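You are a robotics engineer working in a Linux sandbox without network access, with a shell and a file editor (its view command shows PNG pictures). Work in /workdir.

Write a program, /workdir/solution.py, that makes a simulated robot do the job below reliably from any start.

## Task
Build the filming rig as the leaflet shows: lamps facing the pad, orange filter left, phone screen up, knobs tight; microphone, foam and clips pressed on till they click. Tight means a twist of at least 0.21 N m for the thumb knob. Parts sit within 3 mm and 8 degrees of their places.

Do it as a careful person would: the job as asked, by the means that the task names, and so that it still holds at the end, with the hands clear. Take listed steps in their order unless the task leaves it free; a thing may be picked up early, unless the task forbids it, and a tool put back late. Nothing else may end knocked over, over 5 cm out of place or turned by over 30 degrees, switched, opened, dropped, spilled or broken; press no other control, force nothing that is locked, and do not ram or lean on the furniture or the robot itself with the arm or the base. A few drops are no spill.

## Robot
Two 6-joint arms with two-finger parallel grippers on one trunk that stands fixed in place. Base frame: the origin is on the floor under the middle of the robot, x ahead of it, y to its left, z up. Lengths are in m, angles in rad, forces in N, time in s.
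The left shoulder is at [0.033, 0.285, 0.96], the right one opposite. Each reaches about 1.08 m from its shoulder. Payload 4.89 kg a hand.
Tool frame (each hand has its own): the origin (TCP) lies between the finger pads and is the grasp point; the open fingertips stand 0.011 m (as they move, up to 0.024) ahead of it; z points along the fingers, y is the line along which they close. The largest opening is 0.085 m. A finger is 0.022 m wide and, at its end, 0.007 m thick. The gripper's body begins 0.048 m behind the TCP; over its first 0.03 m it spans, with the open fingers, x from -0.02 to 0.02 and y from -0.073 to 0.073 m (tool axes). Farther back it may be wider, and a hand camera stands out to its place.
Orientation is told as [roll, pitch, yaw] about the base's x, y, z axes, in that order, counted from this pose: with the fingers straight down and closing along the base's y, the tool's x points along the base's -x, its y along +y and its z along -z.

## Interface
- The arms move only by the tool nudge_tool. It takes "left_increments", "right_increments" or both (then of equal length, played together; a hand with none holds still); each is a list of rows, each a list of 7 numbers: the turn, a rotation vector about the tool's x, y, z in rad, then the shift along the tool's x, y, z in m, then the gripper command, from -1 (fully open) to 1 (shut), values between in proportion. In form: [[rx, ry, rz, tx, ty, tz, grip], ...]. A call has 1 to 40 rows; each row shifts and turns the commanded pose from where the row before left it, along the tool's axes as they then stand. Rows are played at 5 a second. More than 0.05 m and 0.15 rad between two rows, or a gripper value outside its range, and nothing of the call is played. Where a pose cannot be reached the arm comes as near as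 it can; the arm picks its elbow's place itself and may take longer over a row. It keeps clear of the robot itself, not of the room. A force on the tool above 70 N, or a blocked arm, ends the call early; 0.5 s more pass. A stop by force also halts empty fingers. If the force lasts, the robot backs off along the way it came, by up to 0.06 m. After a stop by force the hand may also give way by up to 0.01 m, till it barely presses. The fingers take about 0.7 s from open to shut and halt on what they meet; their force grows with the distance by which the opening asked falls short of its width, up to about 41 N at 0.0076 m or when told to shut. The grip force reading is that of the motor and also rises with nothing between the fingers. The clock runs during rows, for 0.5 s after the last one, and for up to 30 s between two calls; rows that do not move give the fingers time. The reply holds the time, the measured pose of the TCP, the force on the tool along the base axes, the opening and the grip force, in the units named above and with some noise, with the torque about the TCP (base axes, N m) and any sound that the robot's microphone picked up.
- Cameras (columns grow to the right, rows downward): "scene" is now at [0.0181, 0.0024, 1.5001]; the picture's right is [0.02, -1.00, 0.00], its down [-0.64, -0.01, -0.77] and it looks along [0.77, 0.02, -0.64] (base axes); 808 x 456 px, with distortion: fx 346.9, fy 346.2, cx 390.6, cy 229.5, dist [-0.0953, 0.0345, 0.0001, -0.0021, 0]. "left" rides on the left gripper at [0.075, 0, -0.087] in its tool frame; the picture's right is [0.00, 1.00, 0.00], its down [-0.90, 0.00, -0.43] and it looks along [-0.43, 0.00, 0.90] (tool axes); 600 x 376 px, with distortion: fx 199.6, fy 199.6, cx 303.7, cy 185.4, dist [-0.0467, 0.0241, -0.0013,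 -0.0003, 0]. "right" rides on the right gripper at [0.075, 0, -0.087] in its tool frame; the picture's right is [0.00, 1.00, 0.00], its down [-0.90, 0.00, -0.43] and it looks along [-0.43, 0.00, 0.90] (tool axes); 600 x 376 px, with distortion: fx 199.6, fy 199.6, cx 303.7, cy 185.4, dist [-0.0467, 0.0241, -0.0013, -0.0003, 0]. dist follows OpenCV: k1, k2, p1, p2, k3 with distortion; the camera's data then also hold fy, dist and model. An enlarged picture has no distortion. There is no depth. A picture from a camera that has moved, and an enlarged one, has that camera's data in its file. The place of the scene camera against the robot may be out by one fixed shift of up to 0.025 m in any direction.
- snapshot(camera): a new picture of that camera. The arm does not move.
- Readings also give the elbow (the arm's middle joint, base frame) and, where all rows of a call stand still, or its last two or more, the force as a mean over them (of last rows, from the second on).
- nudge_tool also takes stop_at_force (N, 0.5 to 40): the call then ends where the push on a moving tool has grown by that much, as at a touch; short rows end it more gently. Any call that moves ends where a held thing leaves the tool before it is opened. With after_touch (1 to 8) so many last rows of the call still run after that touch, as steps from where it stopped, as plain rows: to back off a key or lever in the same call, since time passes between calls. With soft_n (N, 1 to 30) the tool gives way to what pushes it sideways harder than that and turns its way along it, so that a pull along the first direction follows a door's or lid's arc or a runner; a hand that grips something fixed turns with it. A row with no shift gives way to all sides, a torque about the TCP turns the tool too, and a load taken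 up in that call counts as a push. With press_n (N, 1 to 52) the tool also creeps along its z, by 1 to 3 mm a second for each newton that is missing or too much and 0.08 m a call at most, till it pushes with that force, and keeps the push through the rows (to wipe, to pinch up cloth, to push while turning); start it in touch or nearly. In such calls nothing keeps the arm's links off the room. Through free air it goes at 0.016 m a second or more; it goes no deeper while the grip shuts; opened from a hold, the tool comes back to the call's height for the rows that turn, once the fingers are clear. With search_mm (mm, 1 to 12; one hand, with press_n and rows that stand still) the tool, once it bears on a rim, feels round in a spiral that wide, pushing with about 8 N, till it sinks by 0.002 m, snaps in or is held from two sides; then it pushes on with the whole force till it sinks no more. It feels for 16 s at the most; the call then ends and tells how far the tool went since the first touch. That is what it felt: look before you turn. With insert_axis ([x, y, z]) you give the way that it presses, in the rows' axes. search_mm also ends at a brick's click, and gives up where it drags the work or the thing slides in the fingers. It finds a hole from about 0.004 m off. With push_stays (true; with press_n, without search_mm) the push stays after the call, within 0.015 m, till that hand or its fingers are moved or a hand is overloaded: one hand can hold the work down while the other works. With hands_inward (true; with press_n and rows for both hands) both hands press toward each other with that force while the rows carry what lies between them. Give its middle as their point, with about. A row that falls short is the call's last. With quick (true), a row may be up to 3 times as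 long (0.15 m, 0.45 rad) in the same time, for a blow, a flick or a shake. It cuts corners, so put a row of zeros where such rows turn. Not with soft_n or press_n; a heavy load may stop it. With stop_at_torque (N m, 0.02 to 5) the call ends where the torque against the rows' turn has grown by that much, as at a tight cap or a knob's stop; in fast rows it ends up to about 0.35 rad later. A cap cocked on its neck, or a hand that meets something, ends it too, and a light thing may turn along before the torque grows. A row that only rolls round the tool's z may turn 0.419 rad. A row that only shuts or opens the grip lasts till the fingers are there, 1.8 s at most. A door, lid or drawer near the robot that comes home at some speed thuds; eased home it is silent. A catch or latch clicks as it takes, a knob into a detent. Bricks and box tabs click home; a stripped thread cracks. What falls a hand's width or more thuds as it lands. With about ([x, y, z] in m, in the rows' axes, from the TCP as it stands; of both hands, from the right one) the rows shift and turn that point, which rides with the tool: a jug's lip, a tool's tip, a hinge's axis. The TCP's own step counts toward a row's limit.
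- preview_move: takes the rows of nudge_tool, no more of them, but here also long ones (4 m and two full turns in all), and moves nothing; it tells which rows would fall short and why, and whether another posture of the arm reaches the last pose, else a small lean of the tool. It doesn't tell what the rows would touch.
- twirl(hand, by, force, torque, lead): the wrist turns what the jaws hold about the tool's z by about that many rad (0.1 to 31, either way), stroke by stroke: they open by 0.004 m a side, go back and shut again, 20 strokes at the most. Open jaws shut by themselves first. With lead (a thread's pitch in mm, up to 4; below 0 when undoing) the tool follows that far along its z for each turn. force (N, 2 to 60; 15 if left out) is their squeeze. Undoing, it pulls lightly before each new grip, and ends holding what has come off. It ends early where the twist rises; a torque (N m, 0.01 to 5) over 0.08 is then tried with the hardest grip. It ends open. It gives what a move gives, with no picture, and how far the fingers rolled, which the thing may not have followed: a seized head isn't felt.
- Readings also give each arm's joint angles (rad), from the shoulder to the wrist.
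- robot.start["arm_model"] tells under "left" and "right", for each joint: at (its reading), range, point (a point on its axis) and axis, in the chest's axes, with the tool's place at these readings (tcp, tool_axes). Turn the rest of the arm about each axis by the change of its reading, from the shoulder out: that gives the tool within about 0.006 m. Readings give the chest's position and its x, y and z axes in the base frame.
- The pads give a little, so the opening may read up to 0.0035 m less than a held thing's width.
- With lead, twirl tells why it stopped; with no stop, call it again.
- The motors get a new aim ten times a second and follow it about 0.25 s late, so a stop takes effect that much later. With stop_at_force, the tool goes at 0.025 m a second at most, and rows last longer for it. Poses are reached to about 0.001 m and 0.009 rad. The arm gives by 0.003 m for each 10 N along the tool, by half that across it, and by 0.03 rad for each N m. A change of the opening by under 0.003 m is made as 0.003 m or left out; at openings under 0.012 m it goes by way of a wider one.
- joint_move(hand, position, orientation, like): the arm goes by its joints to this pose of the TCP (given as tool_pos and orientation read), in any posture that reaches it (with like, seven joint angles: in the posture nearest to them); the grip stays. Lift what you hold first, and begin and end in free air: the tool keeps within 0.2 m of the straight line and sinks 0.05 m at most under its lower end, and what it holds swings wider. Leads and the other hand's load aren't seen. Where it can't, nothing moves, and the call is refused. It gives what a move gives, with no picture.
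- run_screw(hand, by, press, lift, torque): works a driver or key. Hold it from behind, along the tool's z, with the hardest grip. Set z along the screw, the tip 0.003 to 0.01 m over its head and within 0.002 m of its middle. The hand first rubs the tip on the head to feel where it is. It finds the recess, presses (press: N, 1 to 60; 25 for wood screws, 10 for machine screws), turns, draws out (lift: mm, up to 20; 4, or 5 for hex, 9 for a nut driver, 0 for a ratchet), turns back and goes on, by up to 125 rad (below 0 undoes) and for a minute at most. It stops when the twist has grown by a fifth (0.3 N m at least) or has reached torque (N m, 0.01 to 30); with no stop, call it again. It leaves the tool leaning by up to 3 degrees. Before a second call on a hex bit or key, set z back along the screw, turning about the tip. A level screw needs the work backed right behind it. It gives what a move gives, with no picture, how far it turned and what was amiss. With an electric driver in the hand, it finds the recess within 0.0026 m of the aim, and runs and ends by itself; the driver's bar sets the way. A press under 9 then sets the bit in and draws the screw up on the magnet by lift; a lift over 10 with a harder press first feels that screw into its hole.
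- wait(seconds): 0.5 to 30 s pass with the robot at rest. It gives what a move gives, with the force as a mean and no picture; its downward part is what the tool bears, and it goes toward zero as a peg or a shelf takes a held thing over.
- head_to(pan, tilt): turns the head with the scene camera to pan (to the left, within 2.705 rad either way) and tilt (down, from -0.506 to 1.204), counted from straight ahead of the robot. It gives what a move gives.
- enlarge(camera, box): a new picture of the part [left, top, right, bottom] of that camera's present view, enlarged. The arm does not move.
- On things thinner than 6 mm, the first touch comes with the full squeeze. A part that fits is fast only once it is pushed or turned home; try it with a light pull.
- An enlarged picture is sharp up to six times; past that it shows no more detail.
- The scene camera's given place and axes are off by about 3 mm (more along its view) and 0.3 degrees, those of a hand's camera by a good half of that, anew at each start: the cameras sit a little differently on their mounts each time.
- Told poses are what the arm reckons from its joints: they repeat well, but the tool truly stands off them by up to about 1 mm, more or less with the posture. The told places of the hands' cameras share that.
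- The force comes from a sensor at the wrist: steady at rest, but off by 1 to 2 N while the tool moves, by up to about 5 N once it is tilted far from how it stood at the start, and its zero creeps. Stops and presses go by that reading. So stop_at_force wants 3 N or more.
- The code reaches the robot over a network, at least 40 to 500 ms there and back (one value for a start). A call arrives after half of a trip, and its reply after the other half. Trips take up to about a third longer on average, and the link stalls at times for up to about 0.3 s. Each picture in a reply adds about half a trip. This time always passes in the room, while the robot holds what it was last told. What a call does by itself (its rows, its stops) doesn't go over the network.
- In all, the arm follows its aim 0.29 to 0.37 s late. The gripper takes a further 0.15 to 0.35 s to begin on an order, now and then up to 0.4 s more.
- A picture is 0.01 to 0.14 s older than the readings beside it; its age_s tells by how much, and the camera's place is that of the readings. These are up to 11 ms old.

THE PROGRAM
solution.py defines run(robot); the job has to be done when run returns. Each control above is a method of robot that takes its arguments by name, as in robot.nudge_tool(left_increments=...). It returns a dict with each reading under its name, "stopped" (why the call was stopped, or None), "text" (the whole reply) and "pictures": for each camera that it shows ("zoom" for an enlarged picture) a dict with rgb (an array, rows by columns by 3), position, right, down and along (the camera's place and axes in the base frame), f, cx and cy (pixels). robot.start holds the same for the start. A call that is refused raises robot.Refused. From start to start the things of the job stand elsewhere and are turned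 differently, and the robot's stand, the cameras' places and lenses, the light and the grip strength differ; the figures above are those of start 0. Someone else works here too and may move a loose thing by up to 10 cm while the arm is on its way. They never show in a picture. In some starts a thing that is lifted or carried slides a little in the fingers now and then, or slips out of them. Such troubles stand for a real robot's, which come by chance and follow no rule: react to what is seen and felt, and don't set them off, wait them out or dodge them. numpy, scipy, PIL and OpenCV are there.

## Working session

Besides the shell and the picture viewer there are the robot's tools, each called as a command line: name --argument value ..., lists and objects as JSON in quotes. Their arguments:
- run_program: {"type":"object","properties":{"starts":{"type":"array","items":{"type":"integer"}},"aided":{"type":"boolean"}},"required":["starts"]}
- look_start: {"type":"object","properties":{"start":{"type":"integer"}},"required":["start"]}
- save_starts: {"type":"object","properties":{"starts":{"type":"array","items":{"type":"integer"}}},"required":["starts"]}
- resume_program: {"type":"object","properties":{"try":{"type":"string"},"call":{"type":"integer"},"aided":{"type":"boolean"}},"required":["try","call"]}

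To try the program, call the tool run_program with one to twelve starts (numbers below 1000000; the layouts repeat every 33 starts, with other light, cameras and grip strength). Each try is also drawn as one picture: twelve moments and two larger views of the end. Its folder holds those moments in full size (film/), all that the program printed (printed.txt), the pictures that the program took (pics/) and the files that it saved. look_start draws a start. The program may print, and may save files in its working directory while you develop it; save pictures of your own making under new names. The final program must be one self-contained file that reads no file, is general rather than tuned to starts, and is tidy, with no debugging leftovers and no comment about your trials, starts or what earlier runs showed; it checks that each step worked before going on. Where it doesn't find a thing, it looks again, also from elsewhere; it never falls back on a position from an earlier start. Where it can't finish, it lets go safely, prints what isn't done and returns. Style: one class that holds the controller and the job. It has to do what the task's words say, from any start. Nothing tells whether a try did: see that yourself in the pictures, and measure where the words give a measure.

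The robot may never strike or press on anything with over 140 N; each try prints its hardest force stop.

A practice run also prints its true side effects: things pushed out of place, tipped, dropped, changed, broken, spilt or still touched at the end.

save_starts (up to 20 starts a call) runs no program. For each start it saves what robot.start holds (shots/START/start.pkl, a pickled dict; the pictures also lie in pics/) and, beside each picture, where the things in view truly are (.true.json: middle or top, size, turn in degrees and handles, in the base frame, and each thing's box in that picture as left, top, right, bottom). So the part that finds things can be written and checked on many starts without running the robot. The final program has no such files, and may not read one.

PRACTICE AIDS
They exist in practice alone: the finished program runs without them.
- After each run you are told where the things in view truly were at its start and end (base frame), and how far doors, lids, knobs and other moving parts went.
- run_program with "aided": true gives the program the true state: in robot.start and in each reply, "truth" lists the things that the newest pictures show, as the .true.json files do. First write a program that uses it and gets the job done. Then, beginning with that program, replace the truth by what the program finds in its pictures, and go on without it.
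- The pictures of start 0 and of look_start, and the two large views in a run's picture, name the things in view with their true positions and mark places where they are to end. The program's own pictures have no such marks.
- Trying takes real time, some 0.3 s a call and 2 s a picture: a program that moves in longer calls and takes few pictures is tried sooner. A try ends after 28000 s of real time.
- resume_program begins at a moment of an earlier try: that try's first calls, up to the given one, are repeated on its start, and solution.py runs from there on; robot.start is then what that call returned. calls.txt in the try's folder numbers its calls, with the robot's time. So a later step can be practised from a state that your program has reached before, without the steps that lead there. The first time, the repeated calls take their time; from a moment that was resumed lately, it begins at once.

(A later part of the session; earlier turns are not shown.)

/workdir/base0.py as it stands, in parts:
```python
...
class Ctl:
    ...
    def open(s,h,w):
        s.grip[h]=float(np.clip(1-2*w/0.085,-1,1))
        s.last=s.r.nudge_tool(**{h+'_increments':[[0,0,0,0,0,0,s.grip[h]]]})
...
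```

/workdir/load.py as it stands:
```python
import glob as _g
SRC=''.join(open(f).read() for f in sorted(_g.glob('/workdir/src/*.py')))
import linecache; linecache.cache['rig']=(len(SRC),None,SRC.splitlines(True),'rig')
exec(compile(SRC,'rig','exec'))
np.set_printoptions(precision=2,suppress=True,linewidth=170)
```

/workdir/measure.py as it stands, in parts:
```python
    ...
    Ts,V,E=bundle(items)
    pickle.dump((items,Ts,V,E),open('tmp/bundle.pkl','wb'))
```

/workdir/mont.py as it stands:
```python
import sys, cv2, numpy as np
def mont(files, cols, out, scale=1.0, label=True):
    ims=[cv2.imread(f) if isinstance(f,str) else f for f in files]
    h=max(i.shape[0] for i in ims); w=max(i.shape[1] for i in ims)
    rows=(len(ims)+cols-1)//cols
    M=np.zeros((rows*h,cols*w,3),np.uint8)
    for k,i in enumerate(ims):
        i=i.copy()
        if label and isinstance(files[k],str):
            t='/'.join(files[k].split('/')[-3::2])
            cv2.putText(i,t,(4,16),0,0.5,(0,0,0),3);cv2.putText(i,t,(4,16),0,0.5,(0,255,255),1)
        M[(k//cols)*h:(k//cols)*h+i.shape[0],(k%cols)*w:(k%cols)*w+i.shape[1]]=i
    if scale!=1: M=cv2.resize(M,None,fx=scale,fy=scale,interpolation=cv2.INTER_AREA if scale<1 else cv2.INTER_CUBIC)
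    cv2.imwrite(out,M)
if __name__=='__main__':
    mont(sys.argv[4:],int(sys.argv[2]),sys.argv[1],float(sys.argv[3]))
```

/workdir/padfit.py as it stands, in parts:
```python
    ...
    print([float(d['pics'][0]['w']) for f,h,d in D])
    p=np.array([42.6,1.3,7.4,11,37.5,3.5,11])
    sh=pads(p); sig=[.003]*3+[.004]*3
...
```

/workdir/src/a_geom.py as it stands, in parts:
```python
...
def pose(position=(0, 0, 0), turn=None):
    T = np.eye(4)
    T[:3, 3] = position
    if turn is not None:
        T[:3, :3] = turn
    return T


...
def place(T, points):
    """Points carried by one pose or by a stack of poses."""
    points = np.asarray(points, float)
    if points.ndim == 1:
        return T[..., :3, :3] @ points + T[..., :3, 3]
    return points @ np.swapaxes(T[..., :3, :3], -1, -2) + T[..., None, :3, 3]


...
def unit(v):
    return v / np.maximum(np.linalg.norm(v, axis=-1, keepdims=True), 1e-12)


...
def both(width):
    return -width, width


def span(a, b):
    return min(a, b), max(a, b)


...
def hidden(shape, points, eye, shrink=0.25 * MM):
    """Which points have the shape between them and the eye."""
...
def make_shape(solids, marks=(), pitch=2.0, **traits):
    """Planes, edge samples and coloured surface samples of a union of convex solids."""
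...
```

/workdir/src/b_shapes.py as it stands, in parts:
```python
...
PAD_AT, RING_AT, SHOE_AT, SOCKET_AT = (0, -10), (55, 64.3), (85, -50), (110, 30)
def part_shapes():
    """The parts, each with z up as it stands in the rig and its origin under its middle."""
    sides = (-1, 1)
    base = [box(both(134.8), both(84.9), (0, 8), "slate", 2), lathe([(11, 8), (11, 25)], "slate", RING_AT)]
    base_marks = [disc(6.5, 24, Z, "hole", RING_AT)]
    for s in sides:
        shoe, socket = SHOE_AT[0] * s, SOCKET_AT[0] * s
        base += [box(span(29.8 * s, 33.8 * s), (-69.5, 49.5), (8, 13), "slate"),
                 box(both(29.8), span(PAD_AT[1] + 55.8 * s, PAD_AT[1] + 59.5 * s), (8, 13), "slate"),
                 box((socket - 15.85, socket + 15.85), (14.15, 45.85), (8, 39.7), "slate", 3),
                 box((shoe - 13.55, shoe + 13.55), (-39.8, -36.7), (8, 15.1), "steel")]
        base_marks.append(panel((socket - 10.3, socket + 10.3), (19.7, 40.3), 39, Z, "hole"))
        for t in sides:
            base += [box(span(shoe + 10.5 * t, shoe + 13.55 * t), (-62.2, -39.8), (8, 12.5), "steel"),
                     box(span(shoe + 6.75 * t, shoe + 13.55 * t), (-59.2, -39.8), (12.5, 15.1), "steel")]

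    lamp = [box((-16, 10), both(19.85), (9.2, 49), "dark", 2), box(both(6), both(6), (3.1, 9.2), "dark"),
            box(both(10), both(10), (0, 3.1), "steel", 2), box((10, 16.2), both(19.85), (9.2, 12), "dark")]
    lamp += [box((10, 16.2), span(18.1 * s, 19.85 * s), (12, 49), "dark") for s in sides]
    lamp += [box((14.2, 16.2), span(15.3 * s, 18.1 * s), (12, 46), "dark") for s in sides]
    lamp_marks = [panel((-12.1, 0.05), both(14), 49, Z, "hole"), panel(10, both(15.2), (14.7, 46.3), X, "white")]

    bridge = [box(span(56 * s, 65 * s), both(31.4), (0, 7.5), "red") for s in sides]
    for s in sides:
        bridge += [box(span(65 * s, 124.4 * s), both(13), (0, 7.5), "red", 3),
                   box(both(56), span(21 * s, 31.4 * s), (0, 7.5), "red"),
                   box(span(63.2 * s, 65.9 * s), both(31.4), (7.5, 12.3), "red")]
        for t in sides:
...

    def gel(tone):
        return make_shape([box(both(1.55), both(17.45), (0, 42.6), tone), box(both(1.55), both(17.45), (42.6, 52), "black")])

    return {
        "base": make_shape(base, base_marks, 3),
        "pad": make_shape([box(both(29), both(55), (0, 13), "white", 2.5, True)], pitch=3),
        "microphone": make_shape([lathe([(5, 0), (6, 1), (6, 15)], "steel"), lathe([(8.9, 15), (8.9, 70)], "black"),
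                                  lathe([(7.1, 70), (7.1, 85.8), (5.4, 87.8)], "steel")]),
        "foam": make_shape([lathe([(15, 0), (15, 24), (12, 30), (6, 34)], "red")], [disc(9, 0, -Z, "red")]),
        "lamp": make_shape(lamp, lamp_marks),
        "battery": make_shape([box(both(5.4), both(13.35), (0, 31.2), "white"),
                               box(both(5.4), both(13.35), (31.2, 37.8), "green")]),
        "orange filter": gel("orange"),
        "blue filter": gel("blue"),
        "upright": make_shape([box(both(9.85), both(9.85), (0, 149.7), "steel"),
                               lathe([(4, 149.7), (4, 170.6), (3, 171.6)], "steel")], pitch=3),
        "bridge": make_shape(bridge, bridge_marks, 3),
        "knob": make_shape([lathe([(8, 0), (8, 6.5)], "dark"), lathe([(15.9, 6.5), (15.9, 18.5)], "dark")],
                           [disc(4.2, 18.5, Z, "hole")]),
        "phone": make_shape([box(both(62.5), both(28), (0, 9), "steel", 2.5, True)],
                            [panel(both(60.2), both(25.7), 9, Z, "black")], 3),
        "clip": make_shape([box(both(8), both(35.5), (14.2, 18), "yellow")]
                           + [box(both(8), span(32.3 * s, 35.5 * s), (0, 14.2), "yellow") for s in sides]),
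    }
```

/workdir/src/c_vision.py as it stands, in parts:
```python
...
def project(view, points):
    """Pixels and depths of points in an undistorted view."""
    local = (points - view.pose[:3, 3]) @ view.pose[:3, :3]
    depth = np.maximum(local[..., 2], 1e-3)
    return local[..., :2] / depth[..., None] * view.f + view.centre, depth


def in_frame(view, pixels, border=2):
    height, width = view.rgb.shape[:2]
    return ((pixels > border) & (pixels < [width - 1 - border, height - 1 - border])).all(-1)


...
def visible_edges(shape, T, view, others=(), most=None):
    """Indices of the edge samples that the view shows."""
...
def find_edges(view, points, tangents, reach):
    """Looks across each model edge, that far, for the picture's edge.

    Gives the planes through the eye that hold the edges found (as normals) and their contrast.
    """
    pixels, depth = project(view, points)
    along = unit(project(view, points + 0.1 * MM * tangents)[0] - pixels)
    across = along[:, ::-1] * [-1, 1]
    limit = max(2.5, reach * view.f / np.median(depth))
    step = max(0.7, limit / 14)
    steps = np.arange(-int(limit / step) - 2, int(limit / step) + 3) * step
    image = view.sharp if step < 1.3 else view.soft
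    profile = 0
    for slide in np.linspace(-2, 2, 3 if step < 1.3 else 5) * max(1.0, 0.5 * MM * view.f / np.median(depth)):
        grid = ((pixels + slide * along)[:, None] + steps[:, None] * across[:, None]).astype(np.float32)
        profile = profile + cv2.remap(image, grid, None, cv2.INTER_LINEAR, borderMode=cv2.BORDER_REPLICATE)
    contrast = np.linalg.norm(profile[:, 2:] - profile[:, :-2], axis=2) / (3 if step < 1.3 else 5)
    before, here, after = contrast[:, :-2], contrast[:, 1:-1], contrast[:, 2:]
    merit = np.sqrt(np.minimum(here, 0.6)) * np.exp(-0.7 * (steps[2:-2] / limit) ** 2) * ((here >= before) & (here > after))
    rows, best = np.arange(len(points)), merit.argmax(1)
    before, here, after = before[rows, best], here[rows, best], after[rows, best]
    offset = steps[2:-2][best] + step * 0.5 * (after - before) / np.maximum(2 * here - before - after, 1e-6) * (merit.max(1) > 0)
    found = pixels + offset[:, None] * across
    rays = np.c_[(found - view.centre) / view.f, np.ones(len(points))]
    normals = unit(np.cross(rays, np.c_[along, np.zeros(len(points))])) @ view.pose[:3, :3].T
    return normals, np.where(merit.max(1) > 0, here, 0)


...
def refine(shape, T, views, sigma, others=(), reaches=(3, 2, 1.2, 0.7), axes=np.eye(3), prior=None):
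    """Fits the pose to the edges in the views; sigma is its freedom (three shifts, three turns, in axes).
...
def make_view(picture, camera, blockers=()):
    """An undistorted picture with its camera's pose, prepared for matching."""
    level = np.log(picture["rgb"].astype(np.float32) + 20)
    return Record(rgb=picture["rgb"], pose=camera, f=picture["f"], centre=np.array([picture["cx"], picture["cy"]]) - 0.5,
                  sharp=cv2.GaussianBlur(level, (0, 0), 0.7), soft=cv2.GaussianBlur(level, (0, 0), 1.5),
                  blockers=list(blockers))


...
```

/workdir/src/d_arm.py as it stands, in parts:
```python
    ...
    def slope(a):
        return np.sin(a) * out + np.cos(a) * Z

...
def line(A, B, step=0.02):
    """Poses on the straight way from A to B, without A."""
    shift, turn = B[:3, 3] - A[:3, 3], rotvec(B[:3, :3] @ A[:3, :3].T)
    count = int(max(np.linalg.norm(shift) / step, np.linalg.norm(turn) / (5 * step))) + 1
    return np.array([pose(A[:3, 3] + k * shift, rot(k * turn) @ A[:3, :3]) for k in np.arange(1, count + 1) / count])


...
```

View /workdir/tmp/a.png

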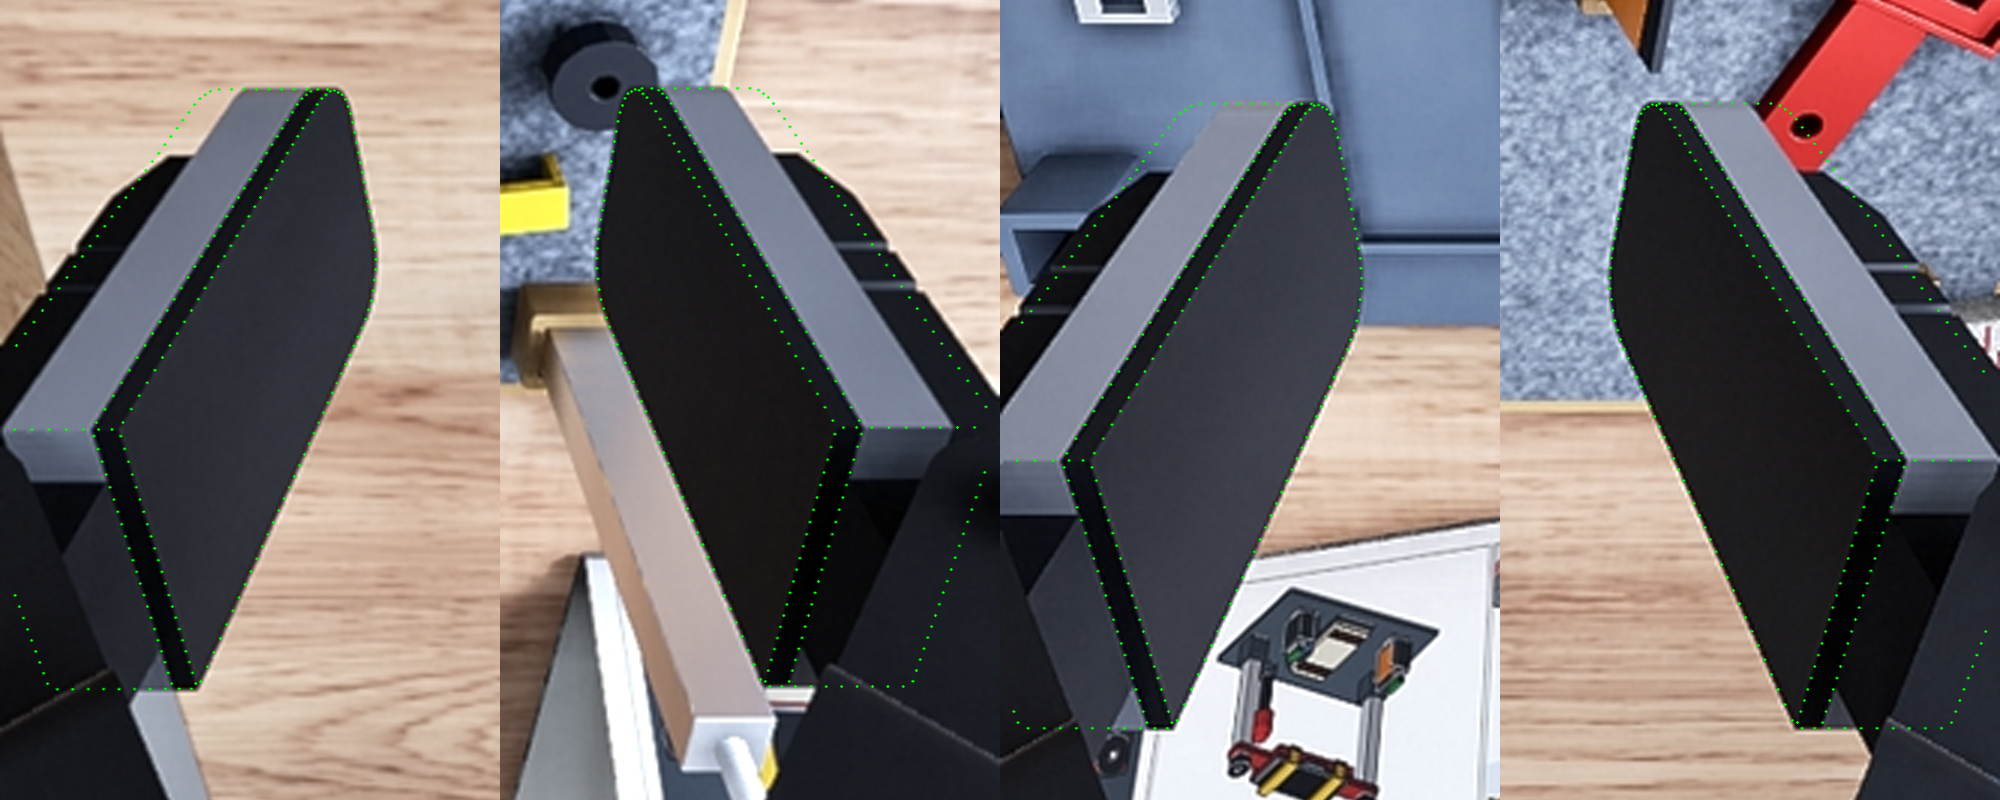

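```bash
cd /workdir && python - <<'E'
s=open('src/c_vision.py').read()
old=s[s.index("    contrast = np.linalg.norm(profile[:, 2:]"):s.index("    found = pixels + offset")]
new='''    slope = np.linalg.norm(profile[:, 2:] - profile[:, :-2], axis=2)
    before, here, after = slope[:, :-2], slope[:, 1:-1], slope[:, 2:]
    contrast = here / profile[:, 2:-2].mean(2) * ((here >= before) & (here > after))
    rows, best = np.arange(len(points)), (np.sqrt(np.minimum(contrast, 0.6)) * np.exp(-0.7 * (steps[2:-2] / limit) ** 2)).argmax(1)
    before, here, after, contrast = before[rows, best], here[rows, best], after[rows, best], contrast[rows, best]
    offset = steps[2:-2][best] + step * 0.5 * (after - before) / np.maximum(2 * here - before - after, 1e-6) * (contrast > 0)
'''
s=s.replace(old,new).replace("return normals, np.where(merit.max(1) > 0, here, 0)","return normals, contrast")
s=s.replace('level = np.log(picture["rgb"].astype(np.float32) + 20)','level = picture["rgb"].astype(np.float32) + 20')
open('src/c_vision.py','w').write(s)
E
sed -i 's/p=np.array(\[42.6,1.3,7.4,11,37.5,3.5,11\])/p=np.array([42.6,1.5,6.5,11,37.5,5,11])/' padfit.py && python padfit.py | tail -n 12
sed -i "s/    pickle.dump((items,Ts,V,E),open('tmp\/bundle.pkl','wb'))/    pickle.dump((Ts,E),open('tmp\/bundle.pkl','wb'))/" measure.py; rm tmp/init.pkl; time python measure.py
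```

```text
0.4 0.7842133575285245 [42.6  1.5  6.5 11.  37.5  5.  11. ]
0.2 0.796816836899736 [42.6  1.5  6.5 11.  37.3  5.  11. ]
0.1 0.8160402826698614 [42.6  1.5  6.6 11.  37.3  5.  11. ]
0.05 0.8247529811735292 [42.6   1.5   6.6  10.95 37.35  5.   11.  ]
[[-0.94  1.55  3.34  0.07  0.01 -0.11  0.91]
 [ 1.05  1.56  1.17  0.04  0.04 -0.09  0.89]
 [ 0.5  -0.18  0.28 -0.1   0.04  0.01  0.9 ]
 [-0.01 -1.11  1.95  0.06  0.02 -0.08  0.88]
 [-0.93 -0.34  1.84 -0.02 -0.    0.03  0.91]
 [ 2.1   0.23 -2.57 -0.01 -0.   -0.06  0.92]
 [-0.26  1.23  1.31  0.02 -0.04 -0.08  0.91]
 [ 1.01 -0.12  1.09  0.06  0.01  0.09  0.9 ]] [ 0.67  0.33  0.26  0.01 -0.01 -0.03  0.91] [1.28 1.03 1.93 0.06 0.03 0.06 0.02] 0.8786794406872396
cal 2l [ 1.88  0.14 -3.18] [ 0.15 -0.22  0.02]
cal 2r [-0.9  -1.4   1.88] [ 0.06  0.11 -0.08]
cal 7l [-1.49 -1.   -0.98] [-0.08  0.05  0.11]
cal 7r [0.17 0.82 1.06] [-0.14 -0.04 -0.03]
wobble [0.13 0.21 0.1 ]
base [762.4   69.36 760.64] z0 740.8 [  0.1    0.1  -89.17]
base [762.02  69.3  759.85] z0 740.0 [  0.18  -0.13 -89.25]
lamp [ 677.99 -188.35  772.38] z0 747.9 [ 0.04 -0.1  -7.39]
blue filter [ 743.92 -230.51  771.66] z0 745.7 [ -0.06   0.01 -90.01]
foam [ 795.88 -436.72  754.81] z0 754.8 [ 33.83  84.8  -29.3 ]
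microphone [ 888.83 -335.36  792.75] z0 748.9 [0.1  0.03 0.64]
phone [ 728.84 -335.16  759.61] z0 755.1 [-0.16  0.04 -0.02]
upright [ 899.06 -145.31  834.38] z0 748.6 [ 0.05 -0.    0.35]
battery [618.06 401.4  758.18] z0 739.3 [  -0.06   -0.09 -122.76]
bridge [789.45 476.39 763.46] z0 757.3 [-0.06  0.13 -1.06]
knob [827.81 286.87 756.55] z0 747.3 [-0.35 -0.05  1.68]
pad [875.62 377.89 753.62] z0 747.1 [ -0.86  -0.77 -89.05]
clip [787.6  224.35 757.08] z0 748.1 [  -0.02   -0.07 -133.36]
lamp [ 587.14 -223.48  756.6 ] z0 756.8 [-109.52   31.36  108.93]
lamp [609.53 166.74 760.28] z0 760.3 [-47.   -96.13  96.27]
base r10:-0.18(82) r11:-0.02(130) r12:+0.11(61) x125.8:-0.24(73) x134.8:-0.16(242) x29.8:+0.05(343) x33.8:+0.05(361) x71.5:+0.03(156) x74.5:-0.01(21) x78.2:-0.03(140) x91.8:+0.05(131) x94.2:-0.32(88) x95.5:+0.03(22) x98.5:+0.00(152) y-36.7:+0.03(236) y-39.8:+0.09(115) y-59.2:+0.11(88) y-62.2:+0.14(73) y-65.8:-0.38(85) y-69.5:-0.38(55) y-84.9:+0.03(456) y14.1:+0.10(82) y45.8:+0.33(80) y45.9:+0.05(107) y49.5:+0.25(69) y84.9:+0.11(633) z0.0:+1.50(7) z12.5:+0.21(26) z13.0:-0.91(96) z15.1:-0.55(98) z25.0:+0.08(25) z39.7:-0.63(73) z8.0:+0.22(284)
lamp x-10.0:+0.04(35) x-12.1:-0.05(96) x-16.0:+0.09(257) x-6.0:+0.10(12) x0.1:+0.04(108) x10.0:+0.01(498) x14.2:+0.23(113) x16.2:+0.13(612) x6.0:-0.12(12) y10.0:-0.05(28) y14.0:+0.10(52) y15.2:-0.12(27) y15.3:-0.18(71) y18.1:+0.03(54) y19.9:-0.01(535) y6.0:-0.14(21) z0.0:+0.16(169) z12.0:-0.08(14) z14.7:+0.03(4) z3.1:-0.02(160) z46.0:-0.10(10) z46.3:-0.06(14) z49.0:-0.07(712) z9.2:+0.03(398)
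blue filter x1.6:+0.08(324) y17.4:-0.03(184) z0.0:-3.76(13) z42.6:+1.92(27) z52.0:+1.80(25)
foam cone0.44:+0.04(50) cone0.83:+0.46(50) r15:+0.02(242) r9:+0.13(12) z0.0:+0.42(208) z34.0:-0.82(6)
microphone cone0.64:-0.30(257) r6:+0.71(7) r7:-0.04(162) r9:-0.01(411) z15.0:+0.45(6) z70.0:-0.59(16) z87.8:-0.60(129)
phone x60.2:-0.66(195) x62.5:+0.19(20) y25.7:-0.25(460) y28.0:+0.06(64) z9.0:+0.50(121)
upright cone0.70:-0.26(107) r4:-0.00(106) x9.8:-0.02(171) y9.8:-0.04(268) z149.7:-0.50(14) z171.6:-0.32(58)
battery x5.4:-0.00(352) y13.4:-0.05(207) z0.0:+0.08(10) z31.2:-0.13(19) z37.8:+0.02(31)
bridge r5:+0.04(226) x124.4:+0.03(92) x18.1:+0.05(84) x31.0:+0.16(74) x49.0:-0.05(71) x56.0:+0.11(603) x63.2:+0.11(520) x65.0:-0.77(37) x65.9:+0.07(413) y13.0:-0.01(612) y21.0:+0.07(1113) y28.7:-0.02(639) y31.4:+0.06(1053) y35.9:+0.08(281) z0.0:-0.09(226) z12.3:+0.05(389) z3.3:+0.10(48) z7.5:-0.11(525)
knob r16:-0.05(341) r4:+0.09(159) z18.5:-0.20(38) z6.5:+0.20(8)
pad x29.0:+0.12(64) y55.0:+0.31(33)
clip x8.0:-0.03(712) y32.3:-0.03(32) y35.5:-0.11(143) z0.0:+0.23(9) z14.2:-0.22(30) z18.0:-0.03(89)
real	0m29.478s
user	0m46.238s
sys	0m1.668s
```

```bash
cd /workdir && python - <<'E'
s=open('src/b_shapes.py').read()
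s=s.replace('''box(span(29.8 * s, 33.8 * s), (-69.5, 49.5), (8, 13), "slate")''','''box(span(29.85 * s, 33.85 * s), (-69.9, 49.9), (8, 12), "slate")''')
s=s.replace('''span(PAD_AT[1] + 55.8 * s, PAD_AT[1] + 59.5 * s), (8, 13)''','''span(PAD_AT[1] + 56.1 * s, PAD_AT[1] + 59.9 * s), (8, 12)''').replace("box(both(29.8), span(PAD","box(both(29.85), span(PAD")
s=s.replace("(8, 15.1)","(8, 14.7)").replace("(12.5, 15.1)","(12.5, 14.7)").replace("(8, 39.7)","(8, 39.5)")
s=s.replace("box((10, 16.2)","box((10, 16.3)").replace("box((14.2, 16.2), span(15.3","box((14.3, 16.3), span(15.1")
s=s.replace("both(60.2), both(25.7)","both(59.8), both(25.6)").replace("(7.1, 85.8), (5.4, 87.8)","(7.1, 85.8), (5.4, 87.6)")
s+='''

def fixture_shapes():
    """The robot's open fingertips, and what else stands on the table."""
    outline = [(s * (5.95 + 5 * np.cos(a)), 6 + 5 * np.sin(a)) for s in (-1, 1) for a in np.radians([0, 30, 60, 90])]
    outline += [(-10.95, -26.35), (10.95, -26.35)]
    tips = [(np.array([(x, s * y, z) for x, z in outline for y in ys]) * MM, tone)
            for s in (-1, 1) for ys, tone in (((42.6, 44.1), "black"), ((44.1, 49.2), "steel"))]
    return {"fingertips": make_shape(tips, pitch=1)}
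'''
open('src/b_shapes.py','w').write(s)
E
cat > dev.py <<'E'
import sys; sys.path.insert(0,'/workdir')
import load
from load import *
import pickle,glob,json,time
from mont import mont
NAMES={'rig base':'base','linen stage pad':'pad','shoe lamp':'lamp','lamp battery':'battery','orange lamp filter':'orange filter','blue lamp filter':'blue filter','rig upright':'upright','phone bridge':'bridge','phone':'phone','microphone':'microphone','foam windshield':'foam','thumb knob':'knob','phone clip':'clip'}
def truth(s):
    out=[]
    for c in ('scene','left','right'):
        for t in json.load(open(f'/workdir/shots/{s%33}/pics/000_{c}.true.json'))['things']:
            if t['name'] in NAMES and not any(o['centre']==t['centre'] for o in out): out.append(dict(t,kind=NAMES[t['name']]))
    return out
def view_of(v,cam=None):
    w=make_view(dict(rgb=v['rgb'],f=v['f'],cx=v['centre'][0]+.5,cy=v['centre'][1]+.5),v['pose'] if cam is None else cam); w.tool=v['tool']; return w
def overlay(view,things,scale=1,labels=()):
    im=cv2.resize(view.rgb[...,::-1],None,fx=scale,fy=scale,interpolation=cv2.INTER_CUBIC)
    for sh,T in things:
        i=visible_edges(sh,T,view)
        for u,v in (project(view,place(T,sh.edge[i]))[0]+.5)*scale-.5: cv2.circle(im,(int(u*8),int(v*8)),5,(0,255,0),-1,cv2.LINE_AA,3)
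    return im
_tips=None
def survey_of(s):
    global _tips
    _tips=_tips or fixture_shapes()['fingertips']
    d=pickle.load(open(f'/workdir/data/s{s}.pkl','rb')); M={}
    for h in SIDE:
        v=view_of(d[h]['pics'][0]); T,_=refine(_tips,v.tool,[v],[.003]*3+[.004]*3,reaches=(5,4,3,2,1.2,.7,.4)); M[h]=inv(T)@v.pose
    V=[]
    for i,v in enumerate(d['survey']):
        h='right' if i<9 else 'left'; w=view_of(v,v['tool']@M[h]); w.hand=h; V.append(w)
    return V
STARTS=sorted(int(f.split('/s')[-1][:-4]) for f in glob.glob('/workdir/data/s*.pkl'))
E
cat > tones.py <<'E'
from dev import *
SH=part_shapes(); rows={}
for s in STARTS:
    V=survey_of(s); th=[]
    for t in truth(s):
        if t['tilt']>1: continue
        sh=SH[t['kind']]; R=rot(Z*np.radians(t['yaw'])); T=pose(np.array(t['centre'])-R@sh.middle,R)
        vs=[v for v in V if in_frame(v,project(v,np.array(t['centre']))[0],10)]
        T,sup=refine(sh,T,vs,[.002]*3+[.01]*3); th.append((t['kind'],sh,T,vs))
        if t['kind']=='base': print(s,'base',place(T,sh.middle)*1000-np.array(t['centre'])*1000,'%.2f'%sup)
    for kind,sh,T,vs in th:
        for v in vs:
            eye=place(inv(T),v.pose[:3,3]); ok=(np.sum(unit(eye-sh.skin)*sh.skin_normal,1)>0.25)
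            px=project(v,place(T,sh.skin))[0]; ok&=in_frame(v,px); i=np.flatnonzero(ok); i=i[~hidden(sh,sh.skin[i],eye)]
            c=v.rgb[px[i,1].round().astype(int),px[i,0].round().astype(int)]
            for tone in set(sh.skin_tone[i]):
                for top in (0,1):
                    m=(sh.skin_tone[i]==tone)&((sh.skin_normal[i,2]>0.7)==top)
                    if m.sum()>5: rows.setdefault((kind,tone,top),[]).append(np.median(c[m],0))
    for v in V:
        f=v.rgb.reshape(-1,3).astype(float); w=f[:,0]>f[:,2]*1.12
        if w.mean()>.2: rows.setdefault(('bg','wood',1),[]).append(np.median(f[w],0))
        if (~w).mean()>.4: rows.setdefault(('bg','grey',1),[]).append(np.median(f[~w],0))
for k in sorted(rows):
    c=np.array(rows[k])+10; F=np.c_[np.log(c[:,0]/c[:,1]),np.log(c[:,2]/c[:,1]),c.max(1)-10]
    p=np.percentile(F,[3,50,97],axis=0)
    print('%-34s'%' '.join(map(str,k)),len(c),'r/g',p[:,0],'b/g',p[:,1],'max',p[:,2].astype(int))
E
time python tones.py
```

```text
0 base [-1.49 -1.57  0.99] 0.78
4 base [-0.28 -1.7   0.14] 0.75
7 base [0.29 0.33 0.15] 0.75
10 base [-0.73 -0.42  2.02] 0.81
11 base [0.94 0.39 1.37] 0.72
13 base [ 1.04 -0.21  2.68] 0.78
15 base [-0.91 -0.43  1.38] 0.82
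19 base [ 0.83 -0.68 -0.03] 0.95
21 base [ 0.75 -0.57  1.69] 0.71
23 base [ 0.85 -0.43 -0.33] 0.82
26 base [0.5  0.31 0.08] 0.55
29 base [-0.47  0.32  0.87] 0.73
base hole 1                        30 r/g [-0.28 -0.08  0.  ] b/g [0.07 0.17 0.39] max [ 3  6 40]
base slate 0                       31 r/g [-0.27 -0.17 -0.09] b/g [0.18 0.26 0.38] max [ 32  78 135]
base slate 1                       32 r/g [-0.19 -0.15 -0.09] b/g [0.16 0.21 0.24] max [141 168 201]
base steel 0                       20 r/g [-0.18 -0.1   0.01] b/g [-0.    0.18  0.29] max [ 55 114 255]
base steel 1                       30 r/g [-0.08 -0.01  0.01] b/g [-0.01  0.01  0.2 ] max [154 252 255]
battery green 0                    26 r/g [-1.04 -0.57  0.04] b/g [-0.51 -0.29  0.03] max [ 69 135 185]
battery green 1                    40 r/g [-0.91 -0.73 -0.28] b/g [-0.47 -0.34 -0.06] max [138 189 240]
battery white 0                    26 r/g [-0.05  0.    0.06] b/g [-0.04  0.03  0.1 ] max [105 197 255]
bg grey 1                          103 r/g [-0.16 -0.1   0.02] b/g [0.02 0.16 0.21] max [125 158 201]
bg wood 1                          180 r/g [0.1  0.16 0.25] b/g [-0.19 -0.13 -0.09] max [154 194 230]
blue filter black 0                20 r/g [-0.8  -0.13 -0.07] b/g [0.15 0.25 0.56] max [ 11  49 158]
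blue filter black 1                36 r/g [-0.15 -0.08  0.06] b/g [0.04 0.18 0.23] max [ 41  62 131]
blue filter blue 0                 19 r/g [-1.02 -0.74 -0.47] b/g [0.13 0.41 0.73] max [ 82 196 249]
bridge hole 1                      3 r/g [1.31 1.42 1.47] b/g [-0.17 -0.14 -0.03] max [ 73  87 102]
bridge red 0                       17 r/g [1.17 1.36 1.53] b/g [-0.16  0.03  0.17] max [ 49  79 143]
bridge red 1                       23 r/g [0.4  0.89 1.41] b/g [-0.06 -0.03 -0.01] max [179 233 255]
clip yellow 0                      8 r/g [0.1  0.15 0.25] b/g [-1.09 -0.75 -0.43] max [ 85 144 185]
clip yellow 1                      15 r/g [-0.01  0.04  0.12] b/g [-1.04 -0.84 -0.22] max [219 246 255]
foam red 0                         18 r/g [0.57 1.12 1.59] b/g [-0.04  0.06  0.17] max [ 64 149 209]
foam red 1                         18 r/g [1.06 1.16 1.25] b/g [-0.01  0.03  0.06] max [171 215 239]
knob dark 0                        19 r/g [-0.17 -0.08  0.  ] b/g [0.1  0.22 0.3 ] max [14 29 88]
knob dark 1                        40 r/g [-0.11 -0.07 -0.02] b/g [0.12 0.18 0.19] max [ 55  93 184]
lamp dark 0                        22 r/g [-0.14 -0.03  0.09] b/g [0.05 0.15 0.27] max [20 48 86]
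lamp dark 1                        35 r/g [-0.13 -0.07 -0.01] b/g [0.09 0.18 0.24] max [ 73 114 190]
lamp hole 1                        33 r/g [-0.17 -0.04  0.04] b/g [0.07 0.18 0.31] max [ 2  6 87]
lamp white 0                       8 r/g [-0.04  0.    0.06] b/g [-0.1  -0.04 -0.01] max [161 213 247]
microphone black 0                 25 r/g [-0.11  0.02  0.13] b/g [0.   0.12 0.22] max [16 33 53]
microphone steel 0                 35 r/g [-0.1  -0.01  0.15] b/g [-0.12  0.08  0.15] max [ 52 106 178]
microphone steel 1                 31 r/g [-0.1  -0.07  0.02] b/g [0.04 0.1  0.14] max [136 172 240]
orange filter black 0              16 r/g [-0.09  0.06  0.58] b/g [-0.25  0.12  0.18] max [13 32 83]
orange filter black 1              39 r/g [-0.11 -0.05  0.03] b/g [0.02 0.15 0.2 ] max [ 57 101 180]
orange filter orange 0             13 r/g [0.34 0.63 0.65] b/g [-1.11 -0.98 -0.61] max [113 150 212]
pad white 0                        22 r/g [-0.08  0.    0.07] b/g [-0.07  0.02  0.12] max [ 61 149 204]
pad white 1                        36 r/g [-0.03  0.    0.04] b/g [-0.02  0.01  0.03] max [186 226 254]
phone black 1                      41 r/g [-0.11 -0.04  0.04] b/g [0.09 0.15 0.22] max [15 24 48]
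phone steel 0                      38 r/g [-0.19 -0.08  0.07] b/g [0.02 0.17 0.24] max [ 11 109 217]
phone steel 1                      41 r/g [-0.11 -0.04  0.02] b/g [0.04 0.1  0.19] max [ 35 144 203]
upright steel 0                    38 r/g [-0.08  0.06  0.2 ] b/g [-0.18  0.    0.14] max [ 87 162 193]
upright steel 1                    39 r/g [-0.06 -0.02  0.04] b/g [0.   0.05 0.09] max [180 223 255]
real	0m9.825s
user	0m11.042s
sys	0m0.229s
```

```bash
cd /workdir && cat >> dev.py <<'E'
def ortho(V,z,x0=.55,x1=1.1,y0=-.62,y1=.72,res=.001):
    xs=np.arange(x1,x0,-res); ys=np.arange(y1,y0,-res)
    P=np.stack(np.broadcast_arrays(xs[:,None],ys[None],z),-1); best=np.full(P.shape[:2],-1.); im=np.zeros(P.shape,np.uint8)
    for v in V:
        px=project(v,P)[0]; q=-unit(P-v.pose[:3,3])[...,2]*in_frame(v,px); m=q>np.maximum(best,0)
        im[m]=cv2.remap(v.rgb[...,::-1].copy(),px.astype(np.float32),None,cv2.INTER_LINEAR)[m]; best[m]=q[m]
    return im
E
python - <<'E'
from dev import *
ims=[]
for s,dy in ((19,0.1),):
    V=survey_of(s); im=ortho(V,.748,.59,.97,-.42+dy,.54+dy,.0005)
    for k in range(0,im.shape[1],100): cv2.line(im,(k,0),(k,8),(0,0,255)); cv2.putText(im,'%d'%(540-k/2),(k+2,20),0,.4,(0,0,255))
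    for k in range(0,im.shape[0],100): cv2.line(im,(0,k),(8,k),(0,0,255)); cv2.putText(im,'%d'%(970-k/2),(10,k+4),0,.4,(0,0,255))
    ims.append(im)
cv2.imwrite('tmp/a.png',np.vstack(ims))
E
```

```text
(no output)
```

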